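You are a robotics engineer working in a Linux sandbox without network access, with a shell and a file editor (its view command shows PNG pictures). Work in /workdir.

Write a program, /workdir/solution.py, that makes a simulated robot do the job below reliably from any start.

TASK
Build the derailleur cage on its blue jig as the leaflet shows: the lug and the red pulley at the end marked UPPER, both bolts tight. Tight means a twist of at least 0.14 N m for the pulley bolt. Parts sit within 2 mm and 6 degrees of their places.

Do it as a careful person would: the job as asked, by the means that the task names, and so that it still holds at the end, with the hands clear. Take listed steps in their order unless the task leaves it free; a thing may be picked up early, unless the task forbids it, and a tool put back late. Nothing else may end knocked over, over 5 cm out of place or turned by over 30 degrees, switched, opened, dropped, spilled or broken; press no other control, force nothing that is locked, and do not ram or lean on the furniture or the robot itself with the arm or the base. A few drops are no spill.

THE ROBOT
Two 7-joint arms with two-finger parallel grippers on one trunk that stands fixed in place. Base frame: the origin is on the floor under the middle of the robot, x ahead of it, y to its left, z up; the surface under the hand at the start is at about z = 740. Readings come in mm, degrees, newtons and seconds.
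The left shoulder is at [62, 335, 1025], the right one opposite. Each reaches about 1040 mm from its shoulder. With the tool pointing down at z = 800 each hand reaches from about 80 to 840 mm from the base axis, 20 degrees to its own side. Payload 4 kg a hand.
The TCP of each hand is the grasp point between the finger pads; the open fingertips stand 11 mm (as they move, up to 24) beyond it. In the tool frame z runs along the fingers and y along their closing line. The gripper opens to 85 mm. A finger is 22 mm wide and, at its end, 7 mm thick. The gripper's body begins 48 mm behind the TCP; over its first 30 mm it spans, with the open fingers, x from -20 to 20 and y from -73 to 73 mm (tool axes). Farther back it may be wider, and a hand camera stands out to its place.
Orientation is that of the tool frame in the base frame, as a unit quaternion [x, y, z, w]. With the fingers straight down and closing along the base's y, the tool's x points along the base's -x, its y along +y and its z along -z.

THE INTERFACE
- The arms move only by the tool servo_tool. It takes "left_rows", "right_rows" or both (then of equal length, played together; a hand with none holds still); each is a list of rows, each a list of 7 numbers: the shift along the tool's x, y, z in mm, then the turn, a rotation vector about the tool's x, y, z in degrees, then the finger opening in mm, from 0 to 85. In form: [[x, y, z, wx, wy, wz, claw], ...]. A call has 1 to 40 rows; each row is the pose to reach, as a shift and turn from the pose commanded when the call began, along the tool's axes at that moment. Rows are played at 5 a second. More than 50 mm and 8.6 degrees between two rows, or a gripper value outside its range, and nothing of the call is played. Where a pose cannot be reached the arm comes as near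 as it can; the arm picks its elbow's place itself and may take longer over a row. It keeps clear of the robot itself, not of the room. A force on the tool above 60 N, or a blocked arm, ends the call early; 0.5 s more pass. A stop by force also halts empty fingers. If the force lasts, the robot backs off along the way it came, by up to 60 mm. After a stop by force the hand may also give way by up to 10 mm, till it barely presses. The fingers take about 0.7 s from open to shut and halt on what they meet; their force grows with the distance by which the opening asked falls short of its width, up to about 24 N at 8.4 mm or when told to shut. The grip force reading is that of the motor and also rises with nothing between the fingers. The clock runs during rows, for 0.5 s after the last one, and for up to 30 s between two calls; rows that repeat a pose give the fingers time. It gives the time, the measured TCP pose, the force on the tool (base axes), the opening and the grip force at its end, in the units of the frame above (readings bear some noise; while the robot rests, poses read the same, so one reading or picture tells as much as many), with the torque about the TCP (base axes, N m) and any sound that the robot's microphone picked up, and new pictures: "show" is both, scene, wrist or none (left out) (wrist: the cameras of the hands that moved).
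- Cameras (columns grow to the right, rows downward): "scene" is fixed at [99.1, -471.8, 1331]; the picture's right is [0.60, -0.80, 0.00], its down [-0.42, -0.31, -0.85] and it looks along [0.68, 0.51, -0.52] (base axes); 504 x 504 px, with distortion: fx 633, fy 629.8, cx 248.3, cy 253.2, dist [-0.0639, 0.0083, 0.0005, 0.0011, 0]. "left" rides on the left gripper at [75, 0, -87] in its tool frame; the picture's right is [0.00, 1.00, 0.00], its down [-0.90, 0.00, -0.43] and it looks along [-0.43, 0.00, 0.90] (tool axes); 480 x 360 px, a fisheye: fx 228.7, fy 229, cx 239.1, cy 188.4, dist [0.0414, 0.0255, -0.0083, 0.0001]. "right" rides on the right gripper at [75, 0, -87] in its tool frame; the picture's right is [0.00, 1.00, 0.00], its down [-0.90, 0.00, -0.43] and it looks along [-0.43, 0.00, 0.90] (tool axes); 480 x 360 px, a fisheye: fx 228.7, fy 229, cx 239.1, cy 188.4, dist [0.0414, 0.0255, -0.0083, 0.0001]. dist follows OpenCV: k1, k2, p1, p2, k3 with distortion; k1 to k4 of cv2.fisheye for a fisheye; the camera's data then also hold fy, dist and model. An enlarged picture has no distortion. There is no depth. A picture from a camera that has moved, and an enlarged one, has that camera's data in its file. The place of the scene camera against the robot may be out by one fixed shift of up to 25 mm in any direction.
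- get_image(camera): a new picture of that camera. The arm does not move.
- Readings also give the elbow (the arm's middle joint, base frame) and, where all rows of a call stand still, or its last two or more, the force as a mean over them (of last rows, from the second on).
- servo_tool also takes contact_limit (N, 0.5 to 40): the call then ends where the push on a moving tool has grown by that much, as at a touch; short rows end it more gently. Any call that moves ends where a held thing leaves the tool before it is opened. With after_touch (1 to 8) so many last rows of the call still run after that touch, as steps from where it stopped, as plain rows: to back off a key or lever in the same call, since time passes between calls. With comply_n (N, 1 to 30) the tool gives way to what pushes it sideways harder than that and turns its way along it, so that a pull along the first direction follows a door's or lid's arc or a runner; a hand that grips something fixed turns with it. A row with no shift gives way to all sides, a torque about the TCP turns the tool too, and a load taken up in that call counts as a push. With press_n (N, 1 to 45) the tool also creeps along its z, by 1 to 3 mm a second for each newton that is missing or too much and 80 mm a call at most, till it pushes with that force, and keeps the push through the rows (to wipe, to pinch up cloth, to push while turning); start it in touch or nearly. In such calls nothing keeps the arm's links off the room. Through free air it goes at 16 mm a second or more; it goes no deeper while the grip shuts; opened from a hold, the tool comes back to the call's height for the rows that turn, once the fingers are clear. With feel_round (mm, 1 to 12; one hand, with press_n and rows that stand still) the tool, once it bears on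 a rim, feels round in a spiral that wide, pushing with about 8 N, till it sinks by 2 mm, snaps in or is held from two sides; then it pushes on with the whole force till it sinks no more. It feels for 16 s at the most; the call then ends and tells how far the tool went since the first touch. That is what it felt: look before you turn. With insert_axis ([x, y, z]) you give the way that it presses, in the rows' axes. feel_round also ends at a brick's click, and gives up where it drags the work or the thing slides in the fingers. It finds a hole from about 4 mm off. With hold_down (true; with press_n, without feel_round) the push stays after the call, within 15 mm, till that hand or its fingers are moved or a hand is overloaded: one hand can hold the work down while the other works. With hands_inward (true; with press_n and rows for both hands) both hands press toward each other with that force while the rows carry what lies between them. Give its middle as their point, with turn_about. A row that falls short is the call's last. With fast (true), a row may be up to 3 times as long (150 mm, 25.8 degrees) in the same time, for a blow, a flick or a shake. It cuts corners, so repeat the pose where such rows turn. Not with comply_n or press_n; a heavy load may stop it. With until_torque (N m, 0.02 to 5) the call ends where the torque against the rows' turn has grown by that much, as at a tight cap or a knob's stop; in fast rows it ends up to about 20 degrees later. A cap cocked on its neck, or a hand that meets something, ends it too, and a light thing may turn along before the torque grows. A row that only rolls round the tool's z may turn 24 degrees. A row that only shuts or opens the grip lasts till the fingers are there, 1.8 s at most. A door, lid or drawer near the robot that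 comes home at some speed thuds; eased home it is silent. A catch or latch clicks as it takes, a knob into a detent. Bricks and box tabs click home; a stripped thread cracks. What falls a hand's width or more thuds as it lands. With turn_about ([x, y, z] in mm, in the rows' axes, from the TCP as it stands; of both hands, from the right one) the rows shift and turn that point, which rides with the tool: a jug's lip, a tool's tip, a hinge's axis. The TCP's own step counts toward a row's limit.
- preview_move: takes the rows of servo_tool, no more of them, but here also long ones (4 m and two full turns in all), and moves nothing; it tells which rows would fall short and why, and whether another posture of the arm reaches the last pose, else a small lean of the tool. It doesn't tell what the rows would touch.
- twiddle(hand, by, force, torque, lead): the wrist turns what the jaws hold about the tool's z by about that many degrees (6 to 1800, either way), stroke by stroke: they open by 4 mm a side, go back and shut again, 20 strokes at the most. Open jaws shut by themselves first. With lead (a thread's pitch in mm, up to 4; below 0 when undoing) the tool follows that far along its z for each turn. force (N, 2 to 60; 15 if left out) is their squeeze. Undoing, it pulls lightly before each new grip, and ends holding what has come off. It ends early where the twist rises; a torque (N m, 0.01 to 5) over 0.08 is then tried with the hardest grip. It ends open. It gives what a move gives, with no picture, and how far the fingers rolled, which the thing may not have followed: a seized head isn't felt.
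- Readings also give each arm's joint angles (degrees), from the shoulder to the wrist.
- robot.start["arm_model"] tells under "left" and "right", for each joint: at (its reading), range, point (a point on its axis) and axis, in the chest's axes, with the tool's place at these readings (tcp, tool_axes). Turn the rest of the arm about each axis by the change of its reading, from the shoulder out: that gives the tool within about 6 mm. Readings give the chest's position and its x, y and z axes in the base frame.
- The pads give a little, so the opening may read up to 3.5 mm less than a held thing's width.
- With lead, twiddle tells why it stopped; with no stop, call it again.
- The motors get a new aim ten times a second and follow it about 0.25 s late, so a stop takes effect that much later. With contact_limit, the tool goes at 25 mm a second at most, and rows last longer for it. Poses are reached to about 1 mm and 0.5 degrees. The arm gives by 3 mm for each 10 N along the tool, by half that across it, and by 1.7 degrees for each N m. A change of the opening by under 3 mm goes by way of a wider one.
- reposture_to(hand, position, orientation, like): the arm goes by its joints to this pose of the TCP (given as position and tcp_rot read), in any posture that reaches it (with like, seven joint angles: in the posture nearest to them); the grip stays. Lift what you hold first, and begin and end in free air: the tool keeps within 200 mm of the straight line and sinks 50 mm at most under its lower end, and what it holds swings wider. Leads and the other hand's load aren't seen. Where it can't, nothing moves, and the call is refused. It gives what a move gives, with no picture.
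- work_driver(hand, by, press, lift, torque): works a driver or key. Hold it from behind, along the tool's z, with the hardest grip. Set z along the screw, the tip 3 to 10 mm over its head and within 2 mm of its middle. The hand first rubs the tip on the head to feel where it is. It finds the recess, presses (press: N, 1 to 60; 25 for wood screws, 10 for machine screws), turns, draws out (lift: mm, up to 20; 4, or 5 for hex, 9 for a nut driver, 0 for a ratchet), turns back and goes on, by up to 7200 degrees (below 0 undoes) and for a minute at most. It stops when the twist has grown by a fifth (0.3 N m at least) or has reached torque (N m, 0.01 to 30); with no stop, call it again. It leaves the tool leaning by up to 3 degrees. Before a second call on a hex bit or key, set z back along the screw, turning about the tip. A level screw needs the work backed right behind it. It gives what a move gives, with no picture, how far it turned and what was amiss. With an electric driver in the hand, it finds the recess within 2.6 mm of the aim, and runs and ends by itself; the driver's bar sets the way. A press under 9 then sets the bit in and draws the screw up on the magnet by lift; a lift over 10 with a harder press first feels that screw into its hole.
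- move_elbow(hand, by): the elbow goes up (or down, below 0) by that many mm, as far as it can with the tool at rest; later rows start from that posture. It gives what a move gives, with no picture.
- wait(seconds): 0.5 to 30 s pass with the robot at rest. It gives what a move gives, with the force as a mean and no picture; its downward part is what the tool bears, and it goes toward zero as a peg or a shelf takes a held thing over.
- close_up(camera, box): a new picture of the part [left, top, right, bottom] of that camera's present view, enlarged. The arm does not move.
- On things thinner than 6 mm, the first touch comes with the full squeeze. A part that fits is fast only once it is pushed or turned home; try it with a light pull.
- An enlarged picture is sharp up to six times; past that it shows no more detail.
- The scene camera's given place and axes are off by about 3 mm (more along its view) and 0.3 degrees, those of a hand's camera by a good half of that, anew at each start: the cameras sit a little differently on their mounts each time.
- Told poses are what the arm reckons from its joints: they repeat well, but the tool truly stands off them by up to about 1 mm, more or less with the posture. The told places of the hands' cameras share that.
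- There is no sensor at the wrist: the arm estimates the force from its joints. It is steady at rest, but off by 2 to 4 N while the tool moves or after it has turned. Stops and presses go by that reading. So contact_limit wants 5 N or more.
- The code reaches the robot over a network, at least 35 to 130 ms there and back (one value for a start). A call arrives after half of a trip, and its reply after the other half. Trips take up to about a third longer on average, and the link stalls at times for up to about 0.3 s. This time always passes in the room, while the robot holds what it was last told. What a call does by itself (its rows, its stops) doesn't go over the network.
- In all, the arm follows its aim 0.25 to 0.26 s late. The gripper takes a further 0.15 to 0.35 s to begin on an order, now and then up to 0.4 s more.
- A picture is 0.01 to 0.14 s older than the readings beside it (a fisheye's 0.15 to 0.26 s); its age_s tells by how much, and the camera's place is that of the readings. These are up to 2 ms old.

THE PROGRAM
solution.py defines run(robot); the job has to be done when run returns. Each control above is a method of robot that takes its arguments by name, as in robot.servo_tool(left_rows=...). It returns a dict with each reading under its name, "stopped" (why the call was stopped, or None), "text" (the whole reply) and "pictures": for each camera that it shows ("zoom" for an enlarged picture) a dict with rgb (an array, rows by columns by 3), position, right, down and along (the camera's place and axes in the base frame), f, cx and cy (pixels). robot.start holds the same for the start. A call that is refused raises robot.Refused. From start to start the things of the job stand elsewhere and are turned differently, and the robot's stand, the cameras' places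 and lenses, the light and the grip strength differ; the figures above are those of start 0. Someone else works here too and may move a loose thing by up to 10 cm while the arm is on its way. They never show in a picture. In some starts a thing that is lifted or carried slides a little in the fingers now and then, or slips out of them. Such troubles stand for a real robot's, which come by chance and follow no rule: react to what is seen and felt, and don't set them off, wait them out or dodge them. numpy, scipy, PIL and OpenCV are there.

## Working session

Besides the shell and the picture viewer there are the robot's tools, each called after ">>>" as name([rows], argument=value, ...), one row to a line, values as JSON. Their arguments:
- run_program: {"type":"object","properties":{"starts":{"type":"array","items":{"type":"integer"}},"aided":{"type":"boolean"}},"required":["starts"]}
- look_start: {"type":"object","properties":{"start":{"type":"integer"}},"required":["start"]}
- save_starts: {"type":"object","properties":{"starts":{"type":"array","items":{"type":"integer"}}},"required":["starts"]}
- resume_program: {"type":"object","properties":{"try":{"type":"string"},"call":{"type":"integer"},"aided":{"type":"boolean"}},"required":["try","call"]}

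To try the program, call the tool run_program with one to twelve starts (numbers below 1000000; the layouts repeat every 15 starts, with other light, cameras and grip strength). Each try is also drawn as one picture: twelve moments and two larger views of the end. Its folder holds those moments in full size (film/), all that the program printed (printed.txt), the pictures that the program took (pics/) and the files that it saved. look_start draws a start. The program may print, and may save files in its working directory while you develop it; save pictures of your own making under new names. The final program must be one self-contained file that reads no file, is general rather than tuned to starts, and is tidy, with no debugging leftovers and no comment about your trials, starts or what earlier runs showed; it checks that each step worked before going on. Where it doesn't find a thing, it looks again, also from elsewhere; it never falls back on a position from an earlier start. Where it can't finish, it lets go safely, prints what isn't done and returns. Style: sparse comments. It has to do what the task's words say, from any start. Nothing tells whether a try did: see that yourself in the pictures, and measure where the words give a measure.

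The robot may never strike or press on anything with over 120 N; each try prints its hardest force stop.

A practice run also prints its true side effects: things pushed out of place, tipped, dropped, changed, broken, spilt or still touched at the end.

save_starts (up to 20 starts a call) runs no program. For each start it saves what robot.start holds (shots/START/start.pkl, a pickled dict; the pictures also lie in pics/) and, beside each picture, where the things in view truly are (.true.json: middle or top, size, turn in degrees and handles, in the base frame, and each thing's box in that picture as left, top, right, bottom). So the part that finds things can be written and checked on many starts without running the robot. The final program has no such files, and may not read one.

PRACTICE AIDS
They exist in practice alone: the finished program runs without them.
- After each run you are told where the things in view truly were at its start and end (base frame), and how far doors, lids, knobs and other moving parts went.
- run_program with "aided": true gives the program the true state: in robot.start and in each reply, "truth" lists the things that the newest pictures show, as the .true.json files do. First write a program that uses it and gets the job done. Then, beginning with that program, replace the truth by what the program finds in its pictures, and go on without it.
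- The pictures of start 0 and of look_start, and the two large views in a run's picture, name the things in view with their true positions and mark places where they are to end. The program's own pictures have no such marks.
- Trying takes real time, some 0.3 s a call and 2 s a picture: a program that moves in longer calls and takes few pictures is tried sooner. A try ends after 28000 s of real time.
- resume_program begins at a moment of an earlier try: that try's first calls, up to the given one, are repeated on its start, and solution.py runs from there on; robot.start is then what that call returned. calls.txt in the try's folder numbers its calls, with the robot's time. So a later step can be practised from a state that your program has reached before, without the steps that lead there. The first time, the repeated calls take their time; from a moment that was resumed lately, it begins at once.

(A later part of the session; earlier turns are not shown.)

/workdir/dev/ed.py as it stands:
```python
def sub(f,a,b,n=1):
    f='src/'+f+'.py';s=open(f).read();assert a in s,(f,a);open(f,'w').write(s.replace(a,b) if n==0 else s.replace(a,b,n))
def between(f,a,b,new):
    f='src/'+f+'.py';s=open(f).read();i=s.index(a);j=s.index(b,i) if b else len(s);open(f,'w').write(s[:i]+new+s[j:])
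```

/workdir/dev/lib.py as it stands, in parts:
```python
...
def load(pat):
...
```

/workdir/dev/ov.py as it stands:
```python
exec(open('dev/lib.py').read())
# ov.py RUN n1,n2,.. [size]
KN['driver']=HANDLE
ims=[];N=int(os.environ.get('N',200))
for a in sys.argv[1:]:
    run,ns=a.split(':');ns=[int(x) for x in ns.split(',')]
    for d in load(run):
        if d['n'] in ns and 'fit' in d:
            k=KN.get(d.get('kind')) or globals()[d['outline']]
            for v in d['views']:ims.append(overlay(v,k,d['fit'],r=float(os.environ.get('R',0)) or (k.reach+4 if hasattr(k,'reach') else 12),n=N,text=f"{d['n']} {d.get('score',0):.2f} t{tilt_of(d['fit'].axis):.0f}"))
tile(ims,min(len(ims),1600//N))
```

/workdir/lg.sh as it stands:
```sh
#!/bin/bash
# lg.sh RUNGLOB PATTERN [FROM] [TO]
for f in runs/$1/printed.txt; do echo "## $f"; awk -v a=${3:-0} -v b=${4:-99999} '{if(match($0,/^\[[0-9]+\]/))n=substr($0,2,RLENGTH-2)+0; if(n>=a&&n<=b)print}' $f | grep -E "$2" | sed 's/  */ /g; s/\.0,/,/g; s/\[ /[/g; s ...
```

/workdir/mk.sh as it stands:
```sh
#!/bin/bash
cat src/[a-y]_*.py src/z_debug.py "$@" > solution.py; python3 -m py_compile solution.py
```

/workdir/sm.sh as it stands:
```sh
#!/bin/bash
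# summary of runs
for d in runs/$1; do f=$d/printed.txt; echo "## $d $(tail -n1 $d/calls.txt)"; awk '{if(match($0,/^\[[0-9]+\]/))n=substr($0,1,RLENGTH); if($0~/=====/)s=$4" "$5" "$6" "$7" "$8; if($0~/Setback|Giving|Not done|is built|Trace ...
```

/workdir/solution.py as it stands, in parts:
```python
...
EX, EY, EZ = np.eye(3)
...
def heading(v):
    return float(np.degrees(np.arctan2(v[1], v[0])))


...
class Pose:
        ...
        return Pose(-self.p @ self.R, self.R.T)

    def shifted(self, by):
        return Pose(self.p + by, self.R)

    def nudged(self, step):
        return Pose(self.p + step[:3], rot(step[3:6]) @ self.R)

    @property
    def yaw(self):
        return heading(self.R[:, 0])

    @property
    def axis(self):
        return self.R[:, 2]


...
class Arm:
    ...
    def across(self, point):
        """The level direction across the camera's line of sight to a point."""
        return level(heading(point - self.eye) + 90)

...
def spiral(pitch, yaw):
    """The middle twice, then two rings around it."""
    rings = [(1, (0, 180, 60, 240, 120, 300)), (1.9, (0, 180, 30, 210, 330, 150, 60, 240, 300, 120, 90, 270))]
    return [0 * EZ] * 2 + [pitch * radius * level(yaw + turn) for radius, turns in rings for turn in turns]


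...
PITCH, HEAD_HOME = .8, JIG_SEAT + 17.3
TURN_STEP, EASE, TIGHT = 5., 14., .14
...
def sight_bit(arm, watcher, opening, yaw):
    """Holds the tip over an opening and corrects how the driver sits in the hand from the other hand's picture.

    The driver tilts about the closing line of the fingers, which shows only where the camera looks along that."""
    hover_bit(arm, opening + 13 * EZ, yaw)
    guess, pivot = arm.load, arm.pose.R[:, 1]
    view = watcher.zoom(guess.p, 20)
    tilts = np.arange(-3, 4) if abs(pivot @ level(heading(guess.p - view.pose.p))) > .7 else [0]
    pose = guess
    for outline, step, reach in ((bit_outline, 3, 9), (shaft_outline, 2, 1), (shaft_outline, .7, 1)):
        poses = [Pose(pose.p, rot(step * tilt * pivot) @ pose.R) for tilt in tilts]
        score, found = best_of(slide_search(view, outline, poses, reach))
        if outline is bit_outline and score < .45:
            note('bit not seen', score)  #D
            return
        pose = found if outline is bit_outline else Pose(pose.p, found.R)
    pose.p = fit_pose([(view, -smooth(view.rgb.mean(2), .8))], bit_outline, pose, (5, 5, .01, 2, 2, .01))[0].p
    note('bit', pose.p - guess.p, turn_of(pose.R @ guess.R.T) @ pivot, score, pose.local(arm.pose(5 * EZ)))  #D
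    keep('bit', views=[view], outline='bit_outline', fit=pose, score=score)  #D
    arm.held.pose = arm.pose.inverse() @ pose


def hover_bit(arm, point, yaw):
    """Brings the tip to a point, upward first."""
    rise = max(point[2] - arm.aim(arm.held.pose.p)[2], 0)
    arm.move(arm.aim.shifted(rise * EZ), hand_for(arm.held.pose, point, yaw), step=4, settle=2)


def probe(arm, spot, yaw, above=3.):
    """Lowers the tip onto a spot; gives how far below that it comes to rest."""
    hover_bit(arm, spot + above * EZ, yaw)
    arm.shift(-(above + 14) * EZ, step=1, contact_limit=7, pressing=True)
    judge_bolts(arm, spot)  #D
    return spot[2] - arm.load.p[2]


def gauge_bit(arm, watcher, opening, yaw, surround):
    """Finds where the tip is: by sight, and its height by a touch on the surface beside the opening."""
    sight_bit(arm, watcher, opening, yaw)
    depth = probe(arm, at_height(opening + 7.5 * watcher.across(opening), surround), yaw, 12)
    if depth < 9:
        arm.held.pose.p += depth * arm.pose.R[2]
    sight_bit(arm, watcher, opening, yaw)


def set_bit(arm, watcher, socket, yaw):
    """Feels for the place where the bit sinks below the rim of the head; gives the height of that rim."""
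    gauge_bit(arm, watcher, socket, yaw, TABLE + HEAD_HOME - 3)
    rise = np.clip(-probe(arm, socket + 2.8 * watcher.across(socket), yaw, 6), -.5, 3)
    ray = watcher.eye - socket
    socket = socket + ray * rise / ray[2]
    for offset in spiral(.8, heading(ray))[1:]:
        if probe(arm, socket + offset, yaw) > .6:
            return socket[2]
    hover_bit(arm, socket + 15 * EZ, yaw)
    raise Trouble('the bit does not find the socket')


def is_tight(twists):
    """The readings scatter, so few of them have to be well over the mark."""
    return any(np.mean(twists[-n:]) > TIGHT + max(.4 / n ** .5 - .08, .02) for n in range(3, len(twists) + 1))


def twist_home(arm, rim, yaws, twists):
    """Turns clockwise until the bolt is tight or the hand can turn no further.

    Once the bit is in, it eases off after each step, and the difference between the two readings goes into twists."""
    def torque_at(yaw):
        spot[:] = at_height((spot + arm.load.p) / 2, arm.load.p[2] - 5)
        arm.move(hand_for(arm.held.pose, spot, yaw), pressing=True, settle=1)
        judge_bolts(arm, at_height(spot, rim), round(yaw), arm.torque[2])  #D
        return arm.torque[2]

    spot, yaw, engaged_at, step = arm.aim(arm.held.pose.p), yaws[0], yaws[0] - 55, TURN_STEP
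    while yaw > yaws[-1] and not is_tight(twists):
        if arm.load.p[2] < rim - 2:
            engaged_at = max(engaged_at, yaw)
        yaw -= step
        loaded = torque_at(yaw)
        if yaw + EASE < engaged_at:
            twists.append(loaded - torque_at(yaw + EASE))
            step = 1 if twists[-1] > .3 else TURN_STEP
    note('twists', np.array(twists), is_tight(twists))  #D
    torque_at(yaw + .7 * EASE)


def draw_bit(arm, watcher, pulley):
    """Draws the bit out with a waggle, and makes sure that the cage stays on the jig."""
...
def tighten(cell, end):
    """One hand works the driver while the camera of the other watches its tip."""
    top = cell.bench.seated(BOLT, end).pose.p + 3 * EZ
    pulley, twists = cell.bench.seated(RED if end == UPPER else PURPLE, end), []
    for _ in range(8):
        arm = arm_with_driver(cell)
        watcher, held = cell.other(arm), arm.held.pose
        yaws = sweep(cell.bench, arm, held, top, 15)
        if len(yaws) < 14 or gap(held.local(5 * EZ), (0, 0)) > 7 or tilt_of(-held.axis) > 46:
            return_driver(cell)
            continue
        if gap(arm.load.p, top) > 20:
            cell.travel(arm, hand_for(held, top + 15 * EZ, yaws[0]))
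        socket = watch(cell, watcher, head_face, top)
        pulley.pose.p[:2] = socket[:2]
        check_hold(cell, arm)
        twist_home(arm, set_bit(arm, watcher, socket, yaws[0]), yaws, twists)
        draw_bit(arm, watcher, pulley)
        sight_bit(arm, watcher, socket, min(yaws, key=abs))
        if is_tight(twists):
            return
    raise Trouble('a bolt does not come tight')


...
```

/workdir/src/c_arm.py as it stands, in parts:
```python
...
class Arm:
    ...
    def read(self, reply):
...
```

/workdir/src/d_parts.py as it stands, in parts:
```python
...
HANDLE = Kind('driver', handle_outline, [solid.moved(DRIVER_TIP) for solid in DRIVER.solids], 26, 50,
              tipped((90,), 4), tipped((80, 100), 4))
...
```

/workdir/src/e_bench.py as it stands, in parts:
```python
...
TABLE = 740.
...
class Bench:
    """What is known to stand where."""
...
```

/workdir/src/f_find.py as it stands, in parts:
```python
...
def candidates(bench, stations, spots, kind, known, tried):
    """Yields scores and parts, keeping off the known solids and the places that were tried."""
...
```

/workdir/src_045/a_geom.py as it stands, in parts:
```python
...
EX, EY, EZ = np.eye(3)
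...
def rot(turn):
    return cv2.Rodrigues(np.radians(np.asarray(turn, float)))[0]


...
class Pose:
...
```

View /workdir/pics/a.png

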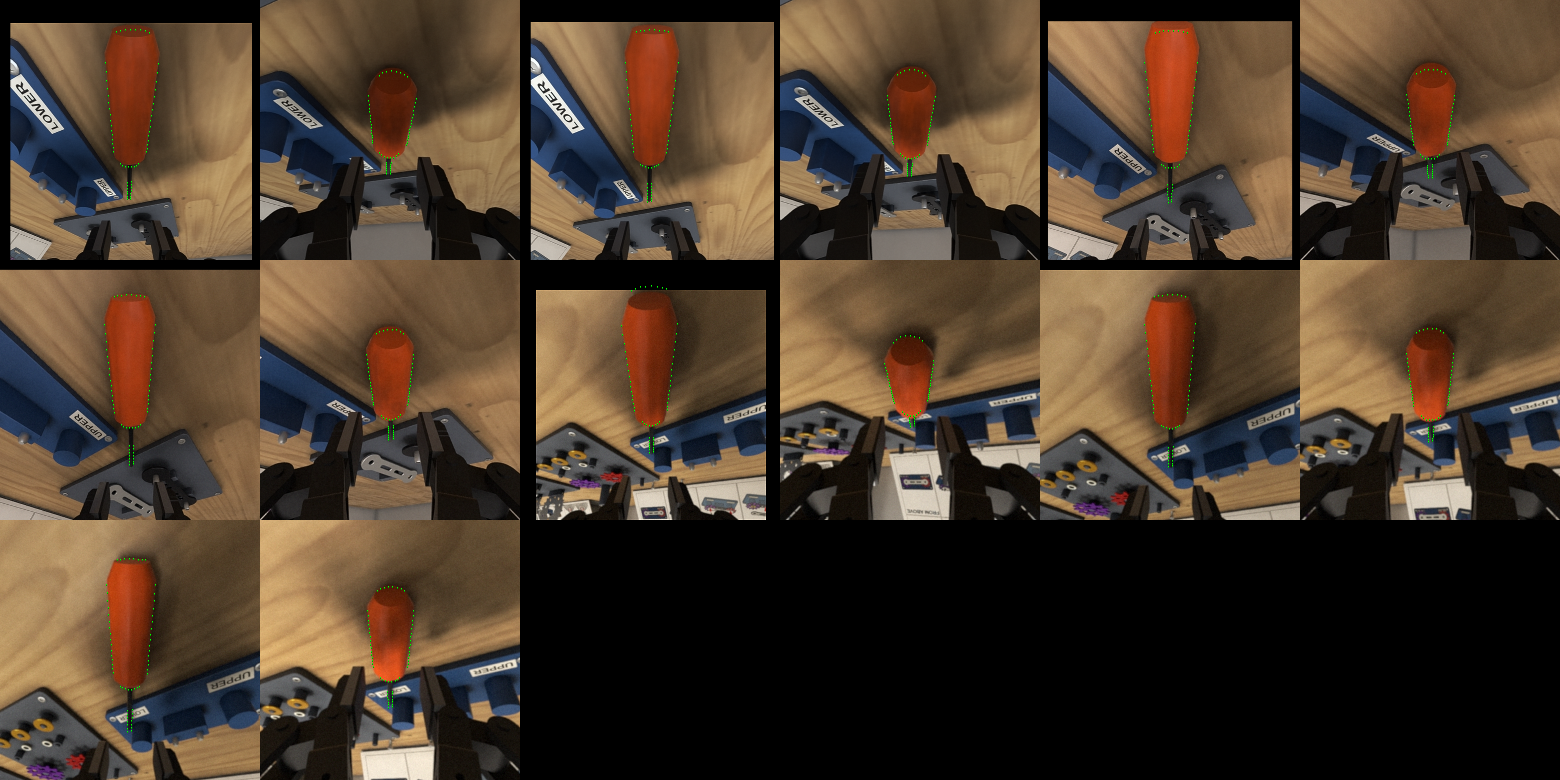

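```bash
cd /workdir; W=200 ./lg.sh '047_start4' . 92 | grep -v "^\. " | head -40; cat > dev/t24.py <<'EOF'
exec(open('dev/lib.py').read())
def note(*a):pass
J={'0':(688,-20),'1':(588,30),'4':(638,30)};ims=[]
for d in load('047_*'):
    if d['tag']=='survey' and d['kinds']==['driver']:
        j=Pose((*J[d['run'][-1]],TABLE),rot(90*EZ));B=Bench(j,Pose(j.p+(10,185,0)),Pose(j.p+(10,-185,0)),[])
        r=list(candidates(B,d['stations'],[[],[]],HANDLE,[],[]))
        print(d['run'],d['n'],d['centre'][:2].round(),[(round(s,2),p.pose((0,0,-22.3)).round()) for s,p in r[:3]])
EOF
python3 dev/t24.py
```

```text
## runs/047_start4/printed.txt
[94] inspect driver [-2.88 -0.95 2.86] 97.2 0.49
[94] T pre driver [571 7 753.0] err [-1.6 0.4 1.5] tilt 97 90 yaw -40 60.0
[94] plan driver [550.06 18.17 751.73] True 3.79 right pick(151 -39) drop(-60 58) local[-0. -0. -5.3] open 34 False
[97] gripped 25.2 [-2.2 0.3 -1.5] [0.24 -0. -0.11] [-0.02 -0.08 18.34]
Setback: the fingers missed the driver.
False
047_start0 30 [617. -16.] [(0.82, array([622., -14., 754.]))]
047_start0 43 [617. -16.] [(0.83, array([622., -14., 754.]))]
047_start1 31 [519.  33.] [(0.84, array([529.,  88., 754.]))]
047_start1 46 [519.  33.] [(0.82, array([528.,  88., 754.]))]
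047_start4 30 [614. -14.] [(0.71, array([572.,   6., 754.]))]
047_start4 43 [614. -14.] []
047_start4 56 [614. -14.] [(0.71, array([572.,   6., 754.]))]
047_start4 60 [614. -14.] [(0.74, array([572.,   6., 754.]))]
047_start4 64 [690.  31.] []
047_start4 68 [530.  32.] [(0.68, array([573.,   6., 754.]))]
047_start4 72 [ 709. -141.] []
047_start4 76 [ 519. -126.] []
047_start4 80 [ 649. -286.] []
047_start4 85 [631. 219.] []
047_start4 89 [614. -14.] [(0.76, array([572.,   8., 754.]))]
```

```bash
cd /workdir; ./mk.sh dev/none.py; python3 -m pyflakes solution.py 2>/dev/null | head
```

```text
(no output)
```

>>> run_program(starts=[72,73,74], aided=true)

```text
start 72: the program ran to its end; ended at 1189 s after 652 calls; force stops 0; side effects: none; picture: runs/048_start72/film.png
truly, at the start (base frame, mm): outer cage plate middle [651.0, 213.0, 767.0], turned -90.0 degrees; inner cage plate middle [749.0, 215.0, 761.0], turned -99.0 degrees; upper pulley middle [708.0, -115.0, 762.0], turned -90.0 degrees; pulley bush middle [660.0, -115.0, 762.0], turned -90.0 degrees; dust shield middle [626.0, -98.0, 761.0], turned -90.0 degrees; dust shield middle [626.0, -174.0, 761.0], turned -90.0 degrees; lower pulley middle [708.0, -193.0, 762.0], turned -90.0 degrees; pulley bush middle [660.0, -195.0, 762.0], turned -90.0 degrees; dust shield middle [626.0, -136.0, 761.0], turned -90.0 degrees; dust shield middle [626.0, -212.0, 761.0], turned -90.0 degrees; pulley bolt middle [809.0, -24.0, 747.0], turned -154.0 degrees; pulley bolt middle [851.0, -116.0, 747.0], turned 12.0 degrees; nineteen tooth sprocket middle [628.0, -357.0, 788.0], turned 90.0 degrees; seventeen tooth sprocket middle [683.0, -357.0, 784.0], turned 90.0 degrees; twenty-five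 tooth sprocket middle [737.0, -357.0, 801.0], turned 90.0 degrees; fifteen tooth sprocket middle [628.0, -472.0, 780.0], turned 90.0 degrees
truly, at the end (base frame, mm): outer cage plate middle [691.0, 35.0, 781.0], turned -91.0 degrees; inner cage plate middle [688.0, 30.0, 787.0], turned -91.0 degrees; upper pulley middle [688.0, 76.0, 781.0], turned -70.0 degrees; lower pulley middle [688.0, -16.0, 781.0], turned 25.0 degrees; pulley bolt middle [689.0, 76.0, 787.0], turned -153.0 degrees; pulley bolt middle [687.0, -16.0, 787.0], turned 42.0 degrees; fifteen tooth sprocket middle [628.0, -472.0, 780.0], turned 90.0 degrees; nineteen tooth sprocket middle [628.0, -357.0, 788.0], turned 90.0 degrees; twenty-one tooth sprocket middle [683.0, -472.0, 793.0], turned 90.0 degrees; seventeen tooth sprocket middle [683.0, -357.0, 784.0], turned 90.0 degrees; twenty-three tooth sprocket middle [738.0, -472.0, 797.0], turned 90.0 degrees; twenty-five tooth sprocket middle [737.0, -357.0, 801.0], turned 90.0 degrees; thirteen tooth sprocket middle [606.0, -740.0, 765.0], turned -99.0 degrees
                                                                                                                                                                                                                                                                                                                                                                                                                                                                                                                                                                                                                                                                                                                                                                                                                                                                                                                                                                                                                                                                                                                                                                                                                                                                                                                                          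                                                                                                                                                                                                                                                                                                                                                                                                                                                                                                                                                                                                                                                                                                                                                                                                                                                                                                                                                                                                                                                                                                                                                                                                                                                        .

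start 73: the program ran to its end; ended at 1002 s after 554 calls; force stops 0; side effects: none; picture: runs/048_start73/film.png
truly, at the start (base frame, mm): outer cage plate middle [651.0, 264.0, 767.0], turned -90.0 degrees; inner cage plate middle [721.0, 266.0, 757.0], turned -90.0 degrees; upper pulley middle [708.0, -65.0, 762.0], turned -90.0 degrees; pulley bush middle [660.0, -65.0, 762.0], turned -90.0 degrees; dust shield middle [626.0, -48.0, 761.0], turned -90.0 degrees; dust shield middle [626.0, -124.0, 761.0], turned -88.0 degrees; lower pulley middle [708.0, -143.0, 762.0], turned -90.0 degrees; pulley bush middle [660.0, -145.0, 762.0], turned -90.0 degrees; dust shield middle [626.0, -86.0, 761.0], turned -90.0 degrees; dust shield middle [626.0, -162.0, 761.0], turned -86.0 degrees; pulley bolt middle [759.0, 62.0, 747.0], turned 126.0 degrees; pulley bolt middle [766.0, -2.0, 747.0], turned -118.0 degrees; nineteen tooth sprocket middle [628.0, -306.0, 788.0], turned 90.0 degrees; seventeen tooth sprocket middle [683.0, -306.0, 784.0], turned 90.0 degrees; hex driver middle [768.0, -153.0, 815.0], turned -90.0 degrees; fifteen tooth sprocket middle [628.0, -422.0, 780.0], turned 90.0 degrees
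truly, at the end (base frame, mm): outer cage plate middle [691.0, 85.0, 781.0], turned -91.0 degrees; inner cage plate middle [688.0, 80.0, 787.0], turned -91.0 degrees; upper pulley middle [689.0, 126.0, 781.0], turned -148.0 degrees; lower pulley middle [687.0, 34.0, 781.0], turned -71.0 degrees; pulley bolt middle [689.0, 126.0, 787.0], turned 128.0 degrees; pulley bolt middle [687.0, 34.0, 787.0], turned -132.0 degrees; fifteen tooth sprocket middle [628.0, -422.0, 780.0], turned 90.0 degrees; nineteen tooth sprocket middle [628.0, -306.0, 788.0], turned 90.0 degrees; twenty-one tooth sprocket middle [683.0, -422.0, 793.0], turned 90.0 degrees; seventeen tooth sprocket middle [683.0, -306.0, 784.0], turned 90.0 degrees; twenty-three tooth sprocket middle [738.0, -422.0, 797.0], turned 90.0 degrees; twenty-five tooth sprocket middle [737.0, -307.0, 801.0], turned 90.0 degrees; thirteen tooth sprocket middle [606.0, -690.0, 765.0], turned -99.0 degrees
                                                                                                                                                                                                                                                                                                                                                                                                                                                                                                                                                                                                                                                                                                                                                                                                                                                                                                                                                                                                                                                                                                                                                                                                                                                                                                                                                                                                                                                                                     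                                                                                                                                                                                                                                                                                                                                                                                                                                                                                                                                                                                                                                                                                                                                                                                                                                                                                                                                                                                                                                                                                                             .

start 74: the program ran to its end; ended at 1290 s after 784 calls; force stops 0; side effects: none; picture: runs/048_start74/film.png
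truly, at the start (base frame, mm): outer cage plate middle [651.0, 164.0, 767.0], turned -90.0 degrees; inner cage plate middle [719.0, 169.0, 756.0], turned -90.0 degrees; upper pulley middle [708.0, -165.0, 762.0], turned -90.0 degrees; pulley bush middle [660.0, -165.0, 762.0], turned -90.0 degrees; dust shield middle [626.0, -148.0, 761.0], turned -90.0 degrees; dust shield middle [626.0, -224.0, 761.0], turned -90.0 degrees; lower pulley middle [708.0, -243.0, 762.0], turned -90.0 degrees; pulley bush middle [660.0, -245.0, 762.0], turned -90.0 degrees; dust shield middle [626.0, -186.0, 761.0], turned -90.0 degrees; dust shield middle [626.0, -262.0, 761.0], turned -90.0 degrees; pulley bolt middle [847.0, -60.0, 747.0], turned -59.0 degrees; nineteen tooth sprocket middle [628.0, -406.0, 788.0], turned 90.0 degrees; hex driver middle [768.0, -253.0, 815.0], turned -90.0 degrees; seventeen tooth sprocket middle [683.0, -406.0, 784.0], turned 90.0 degrees; twenty-five tooth sprocket middle [737.0, -407.0, 801.0], turned 90.0 degrees; fifteen tooth sprocket middle [628.0, -522.0, 780.0], turned 90.0 degrees
truly, at the end (base frame, mm): outer cage plate middle [691.0, -15.0, 781.0], turned -90.0 degrees; inner cage plate middle [688.0, -19.0, 787.0], turned 90.0 degrees; upper pulley middle [688.0, 27.0, 781.0], turned -50.0 degrees; lower pulley middle [688.0, -65.0, 781.0], turned 17.0 degrees; pulley bolt middle [688.0, -65.0, 787.0], turned 60.0 degrees; pulley bolt middle [688.0, 27.0, 787.0], turned -80.0 degrees; fifteen tooth sprocket middle [628.0, -522.0, 780.0], turned 90.0 degrees; nineteen tooth sprocket middle [628.0, -406.0, 788.0], turned 90.0 degrees; twenty-one tooth sprocket middle [683.0, -522.0, 793.0], turned 90.0 degrees; seventeen tooth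 sprocket middle [683.0, -406.0, 784.0], turned 90.0 degrees; twenty-three tooth sprocket middle [738.0, -522.0, 797.0], turned 90.0 degrees; twenty-five tooth sprocket middle [737.0, -407.0, 801.0], turned 90.0 degrees; thirteen tooth sprocket middle [606.0, -790.0, 765.0], turned -99.0 degrees
                                                                                                                                                                                                                                                                                                                                                                                                                                                                                                                                                                                                                                                                                                                                                                                                                                                                                                                                                                                                                                                                                                                                                                                                                                                                                                                                                                                                                                                                                                                                                                                                                                                                                                                                                                                                                                                                                                                                                                                                                                                                                                                                                                                       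                                                                                                                                                                                                                                                                                                                                                                                                           .
```

```bash
cd /workdir; ./sm.sh '048_*'; W=200 ./lg.sh '048_*' 'twists|drawn|bit |tube|final'
```

```text
## runs/048_start72 652 1189.3 s servo_tool
[479] [479] servo_tool right hand out of reach, approached as far as the arm can: row 11 (row 11: joint 4 at its end (1 is at the 
[651] The cage is built and both bolts are tight.
## runs/048_start73 554 1002.0 s servo_tool
[553] The cage is built and both bolts are tight.
## runs/048_start74 784 1290.5 s servo_tool
[81] Setback: the dust shield has turned in the fingers.
[423] Setback: the fingers missed the bolt.
[429] Setback: the bolt is not where it was seen.
[783] The cage is built and both bolts are tight.
## runs/048_start72/printed.txt
[383] bit [-0.95 -3.63 -0. ] 0.0 0.94 [3.6 -1.06 90.01]
[388] bit [0.16 -0.23 -0. ] 0.0 0.94 [3.83 -0.91 90.2 ]
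[402] twists [0.26 0.35 0.27] True
[407] drawn [-0.51 -0.07 6.4 ] 0.68
[409] drawn [-0.11 -0.17 8.2 ] 0.51
[412] bit [2.12 -3.66 -0. ] 0.0 0.97 [1.85 2.83 90.2 ]
[418] bit [-0.31 -0.26 0. ] 0.0 0.53 [2.12 2.53 90.2 ]
[423] bit [-2.69 -8.54 0. ] 0.0 0.81 [10.76 0.13 95.68]
[471] twists [-0.06 0.06 0.01 -0.1 0.01 -0.03 -0.11 0.16 -0.03 -0.22 0.04 0.16 -0.12 0.14 -0.09 -0.12 -0.11 -0.15 0.11 -0.08] False
[475] drawn [0.51 -0.63 5.49] 0.01
[477] drawn [0.61 -0.53 8.39] 0.1
[480] bit not seen 0.33
[486] bit [8.43 -0.14 -0. ] 0.0 0.95 [2.69 2.55 95.64]
[491] bit [-0.09 0.9 0. ] 0.0 0.92 [2.55 1.64 89.49]
[496] tube end [-0.65 -0.47 -44.3 ] [1.4 0.9 -0.8]
[508] bit [1.2 -0.21 0. ] 0.0 0.45 [0.18 1.2 89.99]
[513] bit [1.81 -0.65 0. ] 0.0 0.73 [0.77 3.03 89.68]
[569] twists [-0.06 0.06 0.01 -0.1 0.01 -0.03 -0.11 0.16 -0.03 -0.22 0.04 0.16 -0.12 0.14 -0.09 -0.12 -0.11 -0.15 0.11 -0.08 0.08 0.09 0.12 0.03 0.04 0.02 0.1 0.09 0.06 -0.04 0.11 -0.2 0.18
[573] drawn [-0.54 0.25 6.11] 0.12
[575] drawn [-0.24 0.05 7.71] 0.2
[578] bit [-1.98 0.03 0. ] -1.3 0.86 [0.72 3.06 89.72]
[582] bit [-0.15 -0.01 0. ] 0.0 0.56 [0.73 2.91 89.72]
[587] bit [-0.75 -0.22 0. ] 0.0 0.48 [0.96 2.17 95.73]
[619] twists [-0.06 0.06 0.01 -0.1 0.01 -0.03 -0.11 0.16 -0.03 -0.22 0.04 0.16 -0.12 0.14 -0.09 -0.12 -0.11 -0.15 0.11 -0.08 0.08 0.09 0.12 0.03 0.04 0.02 0.1 0.09 0.06 -0.04 0.11 -0.2 0.18
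[623] drawn [0.32 -0.27 5.72] 0.15
[625] drawn [0.22 -0.17 8.42] 0.14
[628] bit [0.07 -0.53 0. ] 0.0 0.8 [0.88 2.7 95.73]
[634] bit [-1.33 -7.16 -0. ] -0.7 0.92 [2.91 9.23 95.75]
[639] bit [0.34 7.65 -0. ] 0.0 0.79 [0.54 1.98 89.45]
[644] tube end [0.06 0.2 -45.1 ] [1.3 0.8 1.2]
[651] T final inner plate [688 30 787.0] err [-0.7 -1.7 0.3] tilt 0 0 yaw 89 -91.0
## runs/048_start73/printed.txt
[421] bit [0.69 -1.06 -0. ] 0.0 0.87 [1.12 0.59 90. ]
[426] bit [-0.13 -0.84 -0. ] 0.0 0.89 [1.94 0.38 90.59]
[455] twists [-0.15 0.11 0.27 0.15 0.09 0.23 0.5 ] True
[459] drawn [0.02 -0.33 5.8 ] 0.36
[461] drawn [0.12 -0.53 8.6 ] 0.21
[464] bit [-8.31 -1.1 -0. ] -7.0 0.98 [-0.86 1.44 91.16]
[470] bit [-0.58 0.12 0. ] 0.0 0.95 [-1.04 0.87 91.16]
[475] bit [0.36 0.17 0. ] 0.0 0.9 [-1.17 1.26 90.51]
[521] twists [0.11 0.14 0.15 0.48 0.09 0.34] True
[525] drawn [0.14 -0.3 5.11] 1.24
[527] drawn [0.1 -0.03 8.42] 0.97
[530] bit [-2.37 0.94 0. ] -2.0 0.79 [-1.97 0.27 90.48]
[536] bit [0.18 -0.29 0. ] 0.0 0.85 [-2.02 0.61 90.48]
[541] bit [-0.04 0.49 0. ] 0.0 0.89 [-2.18 0.15 90.03]
[546] tube end [0.65 0.23 -45. ] [-0.5 -2.2 -0.9]
[553] T final inner plate [688 80 787.0] err [0.7 -0.4 1.6] tilt 0 0 yaw 89 -91.0
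## runs/048_start74/printed.txt
[635] bit [0.8 -0.28 -0. ] 0.0 0.95 [0.25 0.81 90. ]
[640] bit [0.1 -0.87 -0. ] 0.0 0.96 [1.11 0.94 90.61]
[675] twists [-0.03 0.2 -0.08 0.35 0.13 0.24 0.19 0.26 0.04 0.23 0.3 ] True
[679] drawn [0.35 0.42 5.9 ] 0.5
[681] drawn [0.73 0.36 7.8 ] 0.03
[684] bit [-6.75 -0.92 0. ] -2.7 0.91 [3.55 2.07 90.89]
[690] bit [0.1 -0.07 0. ] 0.0 0.87 [3.63 2.16 90.89]
[695] bit [-0.6 0.66 0. ] 0.0 0.9 [2.92 1.62 90.26]
[751] twists [0.17 0.06 0.27 0.26 0.26 0.37] True
[755] drawn [-0.37 0.7 5.31] 0.46
[757] drawn [-0.57 0.5 8.31] 0.46
[760] bit [-0.59 -1.44 0. ] -0.7 0.5 [2.41 3.06 90.29]
[766] bit [-8.4 -0.77 -0. ] -4.3 0.81 [3.99 2.11 90.85]
[771] bit [-0.61 1.01 -0. ] -0.7 0.86 [3.28 1. 89.74]
[776] tube end [0.1 0.84 -45.02] [-0.3 -1.4 0.2]
[783] T final inner plate [688 -19 787.0] err [-0.3 -0. 0.6] tilt 0 0 yaw 90 90.0
```

```bash
cd /workdir; R=22 N=260 python3 dev/ov.py 048_start72:418,423,508,513,582,587; W=150 ./lg.sh '048_start72' . 413 436 | grep -v touch;  W=150 ./lg.sh '048_start72' . 579 622 | grep -v touch
```

```text
## runs/048_start72/printed.txt
[416] measure [688.09 73.58 794.3 ] [1.88 -1.83 0. ] -0.0 [0.63] 0.9
[418] bit [-0.31 -0.26 0. ] 0.0 0.53 [2.12 2.53 90.2 ]
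[421] turn [0.3 -0.2 5.5] [1.9 -0.7 0. ] (out -91 0 774) (pul -152 0 779) (hex -47 0 794)
[423] bit [-2.69 -8.54 0. ] 0.0 0.81 [10.76 0.13 95.68]
[426] turn [0.5 0.7 -11.7] [0.4 0.2 3.4] (out -91 0 774) (pul -152 0 779) (hex -47 0 788)
[429] turn [0.4 0.3 -11. ] [-1.4 0.6 3.4] (out -91 0 774) (pul -152 0 779) (hex -47 0 788)
[430] turn 83 -0.21 [0.3 0.5 -11.1] [-2.3 -0.1 5.8]
[431] turn 78 -0.27 [0.1 0.6 -11.2] [-1.8 -0.4 6.3]
[432] turn 73 -0.33 [0.4 1.3 -11.3] [-2.6 -0.8 3.8]
[433] turn 87 -0.27 [1.8 -0.2 -11.3] [-0.4 0.1 5.8]
[434] turn 68 -0.25 [0.2 1.8 -11.4] [-2.1 -0.2 4.8]
[435] turn 82 -0.31 [2. 0.1 -11.1] [-0.9 -0.9 4.2]
[436] turn 63 -0.28 [-0.3 1.9 -11.2] [-2.5 -1.1 5.1]
## runs/048_start72/printed.txt
[580] measure [688.25 74.26 794.3 ] [2.05 -1.15 0. ] 0.0 [0.7] 0.88
[582] bit [-0.15 -0.01 0. ] 0.0 0.56 [0.73 2.91 89.72]
[585] turn [0.5 -0.6 6. ] [1.1 -0.6 1.3] (out -91 0 774) (pul -152 0 779) (hex -77 1 794)
[587] bit [-0.75 -0.22 0. ] 0.0 0.48 [0.96 2.17 95.73]
[590] turn [0.2 -0.2 -6.1] [-0.8 -0.6 0.8] (out -91 0 774) (pul -152 0 779) (hex -77 1 794)
[593] turn [0.1 -0. -5.2] [-0.5 0.1 3.3] (out -91 0 774) (pul -152 0 779) (hex -77 0 794)
[594] turn 83 -0.05 [0.4 0.4 -5.3] [-1.3 0.2 7. ]
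[595] turn 78 -0.02 [0.7 0.4 -5.6] [-2. -2. 8.]
[596] turn 73 0.08 [1. 0.4 -5.6] [-1.5 -1.4 7. ]
[597] turn 87 -0.03 [0.5 0.8 -5.3] [-0.8 -0.1 7.6]
[598] turn 68 -0.04 [0.8 0.4 -6.6] [-3.3 -2.2 6.9]
[599] turn 82 -0.11 [0.9 0.5 -6.6] [-2.7 -0.4 8.4]
[600] turn 63 -0.19 [0. -0.2 -6.6] [-3.6 -2.8 7. ]
[601] turn 77 -0.04 [0.5 0.4 -6.6] [-0.7 0. 7.9]
[602] turn 58 -0.03 [-0.2 -0.3 -6.5] [-3.5 -2.1 8.3]
[603] turn 72 -0.05 [-0. 0.2 -6.5] [-0.6 -0.5 7. ]
[604] turn 53 -0.05 [0.2 -0.5 -8.5] [-2.4 -1.8 5.2]
[605] turn 67 -0.19 [-1.1 0.5 -8.5] [-3.6 -2.1 8.3]
[606] turn 48 0.28 [0.3 -0.2 -8.6] [-1. -3.7 5.9]
[607] turn 62 -0.12 [0.3 0.3 -8.6] [-2.3 -1.4 6.6]
[608] turn 47 -0.24 [0. -0.3 -8.6] [-3.1 -1.7 6.9]
[609] turn 61 -0.09 [0.3 0.3 -8.6] [-2.3 -1.7 8.7]
[610] turn 42 -0.07 [-0.1 -0.3 -8.6] [-3.1 -3.7 6.7]
[611] turn 56 -0.15 [0.3 0.2 -8.6] [-2.5 -3. 4.8]
[612] turn 37 -0.03 [-0. -0.4 -8.5] [-4.4 -3.4 5.4]
[613] turn 51 -0.13 [0.2 0.1 -8.5] [-2.2 -0.7 5.9]
[614] turn 32 0.19 [0.1 -0.3 -8.4] [-3.8 -4.5 7.4]
[615] turn 46 0.01 [0.2 0.1 -8.5] [-3. -0.8 7.2]
[616] turn 27 0.14 [-0.1 -0.2 -8.4] [-4.8 -5.1 7.3]
[617] turn 41 -0.32 [0.2 0. -8.5] [-3.1 -1.5 6.1]
[618] turn 26 0.17 [-0.2 -0.4 -8.4] [-3.1 -5. 7.3]
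[619] turn 40 -0.08 [0.1 0.4 -8.5] [-3. -3.2 5.2]
[619] twists [-0.06 0.06 0.01 -0.1 0.01 -0.03 -0.11 0.16 -0.03 -0.22 0.04 0.16 -0.12 0.14 -0.09 -0.12 -0.11 -0.15 0.11 -0.08 0.08 0.09 0.12 0.03 0.04 
 0.06 0.03 0.1 -0.03 -0.07 0.08 0.19 0.09 0.11 0.07 -0.15 0.02 0.14 0.4 -0.15 0.08 0.1 0.18 0.46 0.25] True
[620] turn 36 0.08 [-0.2 -0. -8.5] [-3. -3.4 5.7]
```

View /workdir/pics/a.png

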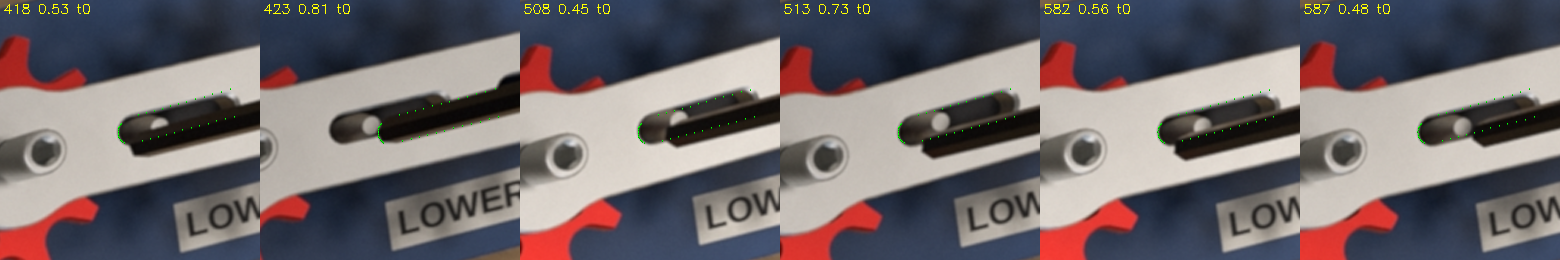

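```bash
cd /workdir; for d in runs/048_* runs/045_start6[0-5] runs/045_start71; do echo $d $(stat -c %y $d/solution.py | cut -c12-19) $(ls -tr $d/pics | head -1) $(stat -c %y $d/pics/$(ls -tr $d/pics | head -1) | cut -c12-19) $(stat -c %y $d/pics/$(ls -t $d/pics | head -1) | cut -c12-19) $(stat -c %y $d/film.png | cut -c12-19) $(ls $d/pics | wc -l); done; uptime
cat > /tmp/e.py <<'EOF'
exec(open('dev/ed.py').read())
between('c_arm', '''    @property
    def eye(self):''', '''    @property
    def twisted''', '')
sub('k_bolts', "Holds the tip over an opening and corrects", "Holds the tip beside an opening and corrects")
sub('k_bolts', "hover_bit(arm, opening + 13 * EZ, yaw)", "hover_bit(arm, opening + (-17, 0, 13), yaw)")
sub('k_bolts', "opening + 7.5 * watcher.across(opening)", "opening - 7.8 * EX")
between('k_bolts', "def set_bit", "def is_tight", '''def set_bit(arm, watcher, socket, yaw):
    """Feels for the place where the bit sinks below the rim of the head; gives the height of that rim, or None."""
    gauge_bit(arm, watcher, socket, yaw, TABLE + HEAD_HOME - 3)
    rise, ray = -probe(arm, socket - 2.8 * EX, yaw, 6), watcher.pose(watcher.lens.pose.p) - socket
    socket = socket + ray * max(rise, -.8) / ray[2]
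    if -2 < rise < 4 and any(.6 < probe(arm, socket + offset, yaw) < 4.7 for offset in spiral(.8, heading(ray))[1:]):
        return socket[2]
    return None


''')
sub('k_bolts', "max(.4 / n ** .5 - .08, .02)", "max(.5 / n ** .5 - .08, .02)")
sub('k_bolts', "step = 1 if twists[-1] > .3 else TURN_STEP", "step = 2 if np.mean(twists[-2:]) > TIGHT else TURN_STEP")
sub('k_bolts', '''        twist_home(arm, set_bit(arm, watcher, socket, yaws[0]), yaws, twists)
        draw_bit(arm, watcher, pulley)
''', '''        rim = set_bit(arm, watcher, socket, yaws[0])
        if rim:
            twist_home(arm, rim, yaws, twists)
            draw_bit(arm, watcher, pulley)
''')
EOF
python3 /tmp/e.py; ./mk.sh dev/none.py; W=120 ./lg.sh '048_start7[34]' 'turn \[' | cut -d'(' -f1,3
```

```text
runs/048_start72 17:32:14 706_zoom.png 00:00:00 00:00:00 00:00:00 346
runs/048_start73 17:32:14 608_zoom.png 00:00:00 00:00:00 00:00:00 312
runs/048_start74 17:32:14 837_zoom.png 00:00:00 00:00:00 00:00:00 600
runs/045_start60 15:23:59 572_zoom.png 00:00:00 00:00:00 00:00:00 444
runs/045_start61 15:24:03 658_zoom.png 00:00:00 00:00:00 00:00:00 314
runs/045_start62 15:24:28 712_zoom.png 00:00:00 00:00:00 00:00:00 378
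runs/045_start63 15:24:30 559_right.png 00:00:00 00:00:00 00:00:00 278
runs/045_start64 15:24:03 555_zoom.png 00:00:00 00:00:00 00:00:00 290
runs/045_start65 15:24:31 856_zoom.png 00:00:00 00:00:00 00:00:00 610
runs/045_start71 15:23:33 601_zoom.png 00:00:00 00:00:00 00:00:00 294
 18:16:44 up 16:33,  0 users,  load average: 0.08, 0.02, 0.03
## runs/048_start73/printed.txt
[424] turn [0.6 0. 0.6] [0.6 0.4 0.9] (pul -117 0 779) 
[429] turn [0.8 -0.2 -0. ] [0.4 -1.4 2. ] (pul -117 0 779) 
[432] turn [0.2 -0.4 -1.2] [-0.4 -1.7 3.8] (pul -117 0 779) 
[462] turn [0.1 -0.5 8.6] [-0.6 -2.6 1.2] (pul -131 0 779) 
[473] turn [0.8 -0.4 -0.7] [1.3 -0.3 0.5] (pul 139 0 779) 
[478] turn [-0.4 -0. -0.2] [-0.3 0.4 1.9] (pul 139 0 779) 
[481] turn [0.4 0.3 0.2] [-0.1 1.8 2.8] (pul 139 0 779) 
[484] turn [0.3 -0.3 -0.2] [-0.5 0.3 3.1] (pul 139 0 779) 
[487] turn [0.1 -0.5 -0.1] [-0.3 1. -0.2] (pul 139 0 779) 
[490] turn [-0.1 0.4 0. ] [1.5 1.4 3.8] (pul 139 0 779) 
[493] turn [-0.1 -0.2 0.1] [-2.3 0.2 -0.8] (pul 139 0 779) 
[496] turn [0. -0.2 -0. ] [-0.7 -0.6 0.6] (pul 139 0 779) 
[499] turn [0.2 -0.6 0.1] [-0.3 -0.4 1. ] (pul 139 0 779) 
[502] turn [0.1 0.5 -1. ] [-1.6 1.3 2.3] (pul 140 0 779) 
[528] turn [0.1 -0. 8.4] [-2.3 0.6 -0.9] (pul 128 0 779) 
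[539] turn [0.5 -0.1 -0.5] [-0.7 1.2 -0.3] (hex -109 1 793)
[544] turn [0.5 0.1 -14.4] [-1.8 1. -0.8] (hex -109 1 778)
## runs/048_start74/printed.txt
[638] turn [0.4 -0.4 0.6] [0.5 -1.1 1.1] (pul 76 0 779) 
[643] turn [-0.1 0.3 -0. ] [0.5 0.8 0.4] (pul 76 0 779) 
[646] turn [0. -0.1 -1.2] [0. -0.2 1.1] (pul 76 0 779) 
[682] turn [0.7 0.4 7.8] [-0.6 -2.3 -1.9] (pul 59 0 779) 
[693] turn [-0.4 -0. -0.6] [0.5 0.2 2. ] (pul -67 0 779) 
[698] turn [0.3 -0.3 -0.3] [0.2 0. 0.7] (pul -67 0 779) 
[701] turn [0.1 0. 0.3] [-0.4 1.1 0.9] (pul -67 0 779) 
[704] turn [0. 0.1 0.1] [0.7 -0.1 1.3] (pul -67 0 779) 
[707] turn [-0.6 0.6 0.2] [0. 0.5 0.3] (pul -67 0 779) 
[710] turn [-0.5 0.6 -0. ] [-0.2 -0.3 0.8] (pul -67 0 779) 
[713] turn [-0.2 0.6 0.3] [0. 1.1 1.9] (pul -67 0 779) 
[716] turn [-0.1 0.2 0.3] [-1.2 0. 1.7] (pul -67 0 779) 
[719] turn [-0.1 0.8 0.2] [0.3 0.7 0.4] (pul -67 0 779) 
[722] turn [-0.2 -0.3 0.4] [-0.7 -0.5 0.9] (pul -67 0 779) 
[725] turn [-0.2 -0.3 0.2] [-0.4 0.4 1.6] (pul -67 0 779) 
[728] turn [-0.2 0. 0.2] [0.2 -0.9 1.5] (pul -67 0 779) 
[731] turn [0.2 0.5 0.2] [-0.4 0. 1.5] (pul -67 0 779) 
[734] turn [-0.5 1.1 -0.9] [-0.7 -0.1 0. ] (pul -67 0 779) 
[758] turn [-0.6 0.5 8.3] [0.8 1.3 -2.5] (hex -54 5 798)
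[769] turn [0.8 0.2 -1.2] [-0.1 0.1 0.9] (hex -92 1 793)
[774] turn [-0.1 0.7 -14.6] [0.4 -1.9 0. ] (hex -92 0 778)
```

```bash
cd /workdir; R=16 N=260 python3 dev/ov.py 048_start73:426,468,475 048_start74:640,688,695
```

```text
(no output)
```

View /workdir/pics/a.png

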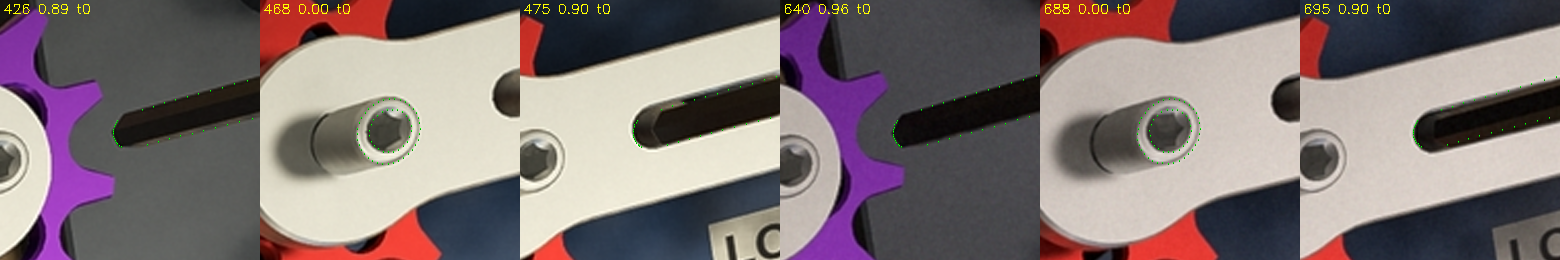

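```bash
cd /workdir; ./mk.sh dev/none.py; cat dev/none.py; grep -n "(-17, 0, 13)" solution.py; rm -rf src_049; cp -r src src_049
```

```text
2005:    hover_bit(arm, opening + (-17, 0, 13), yaw)
```

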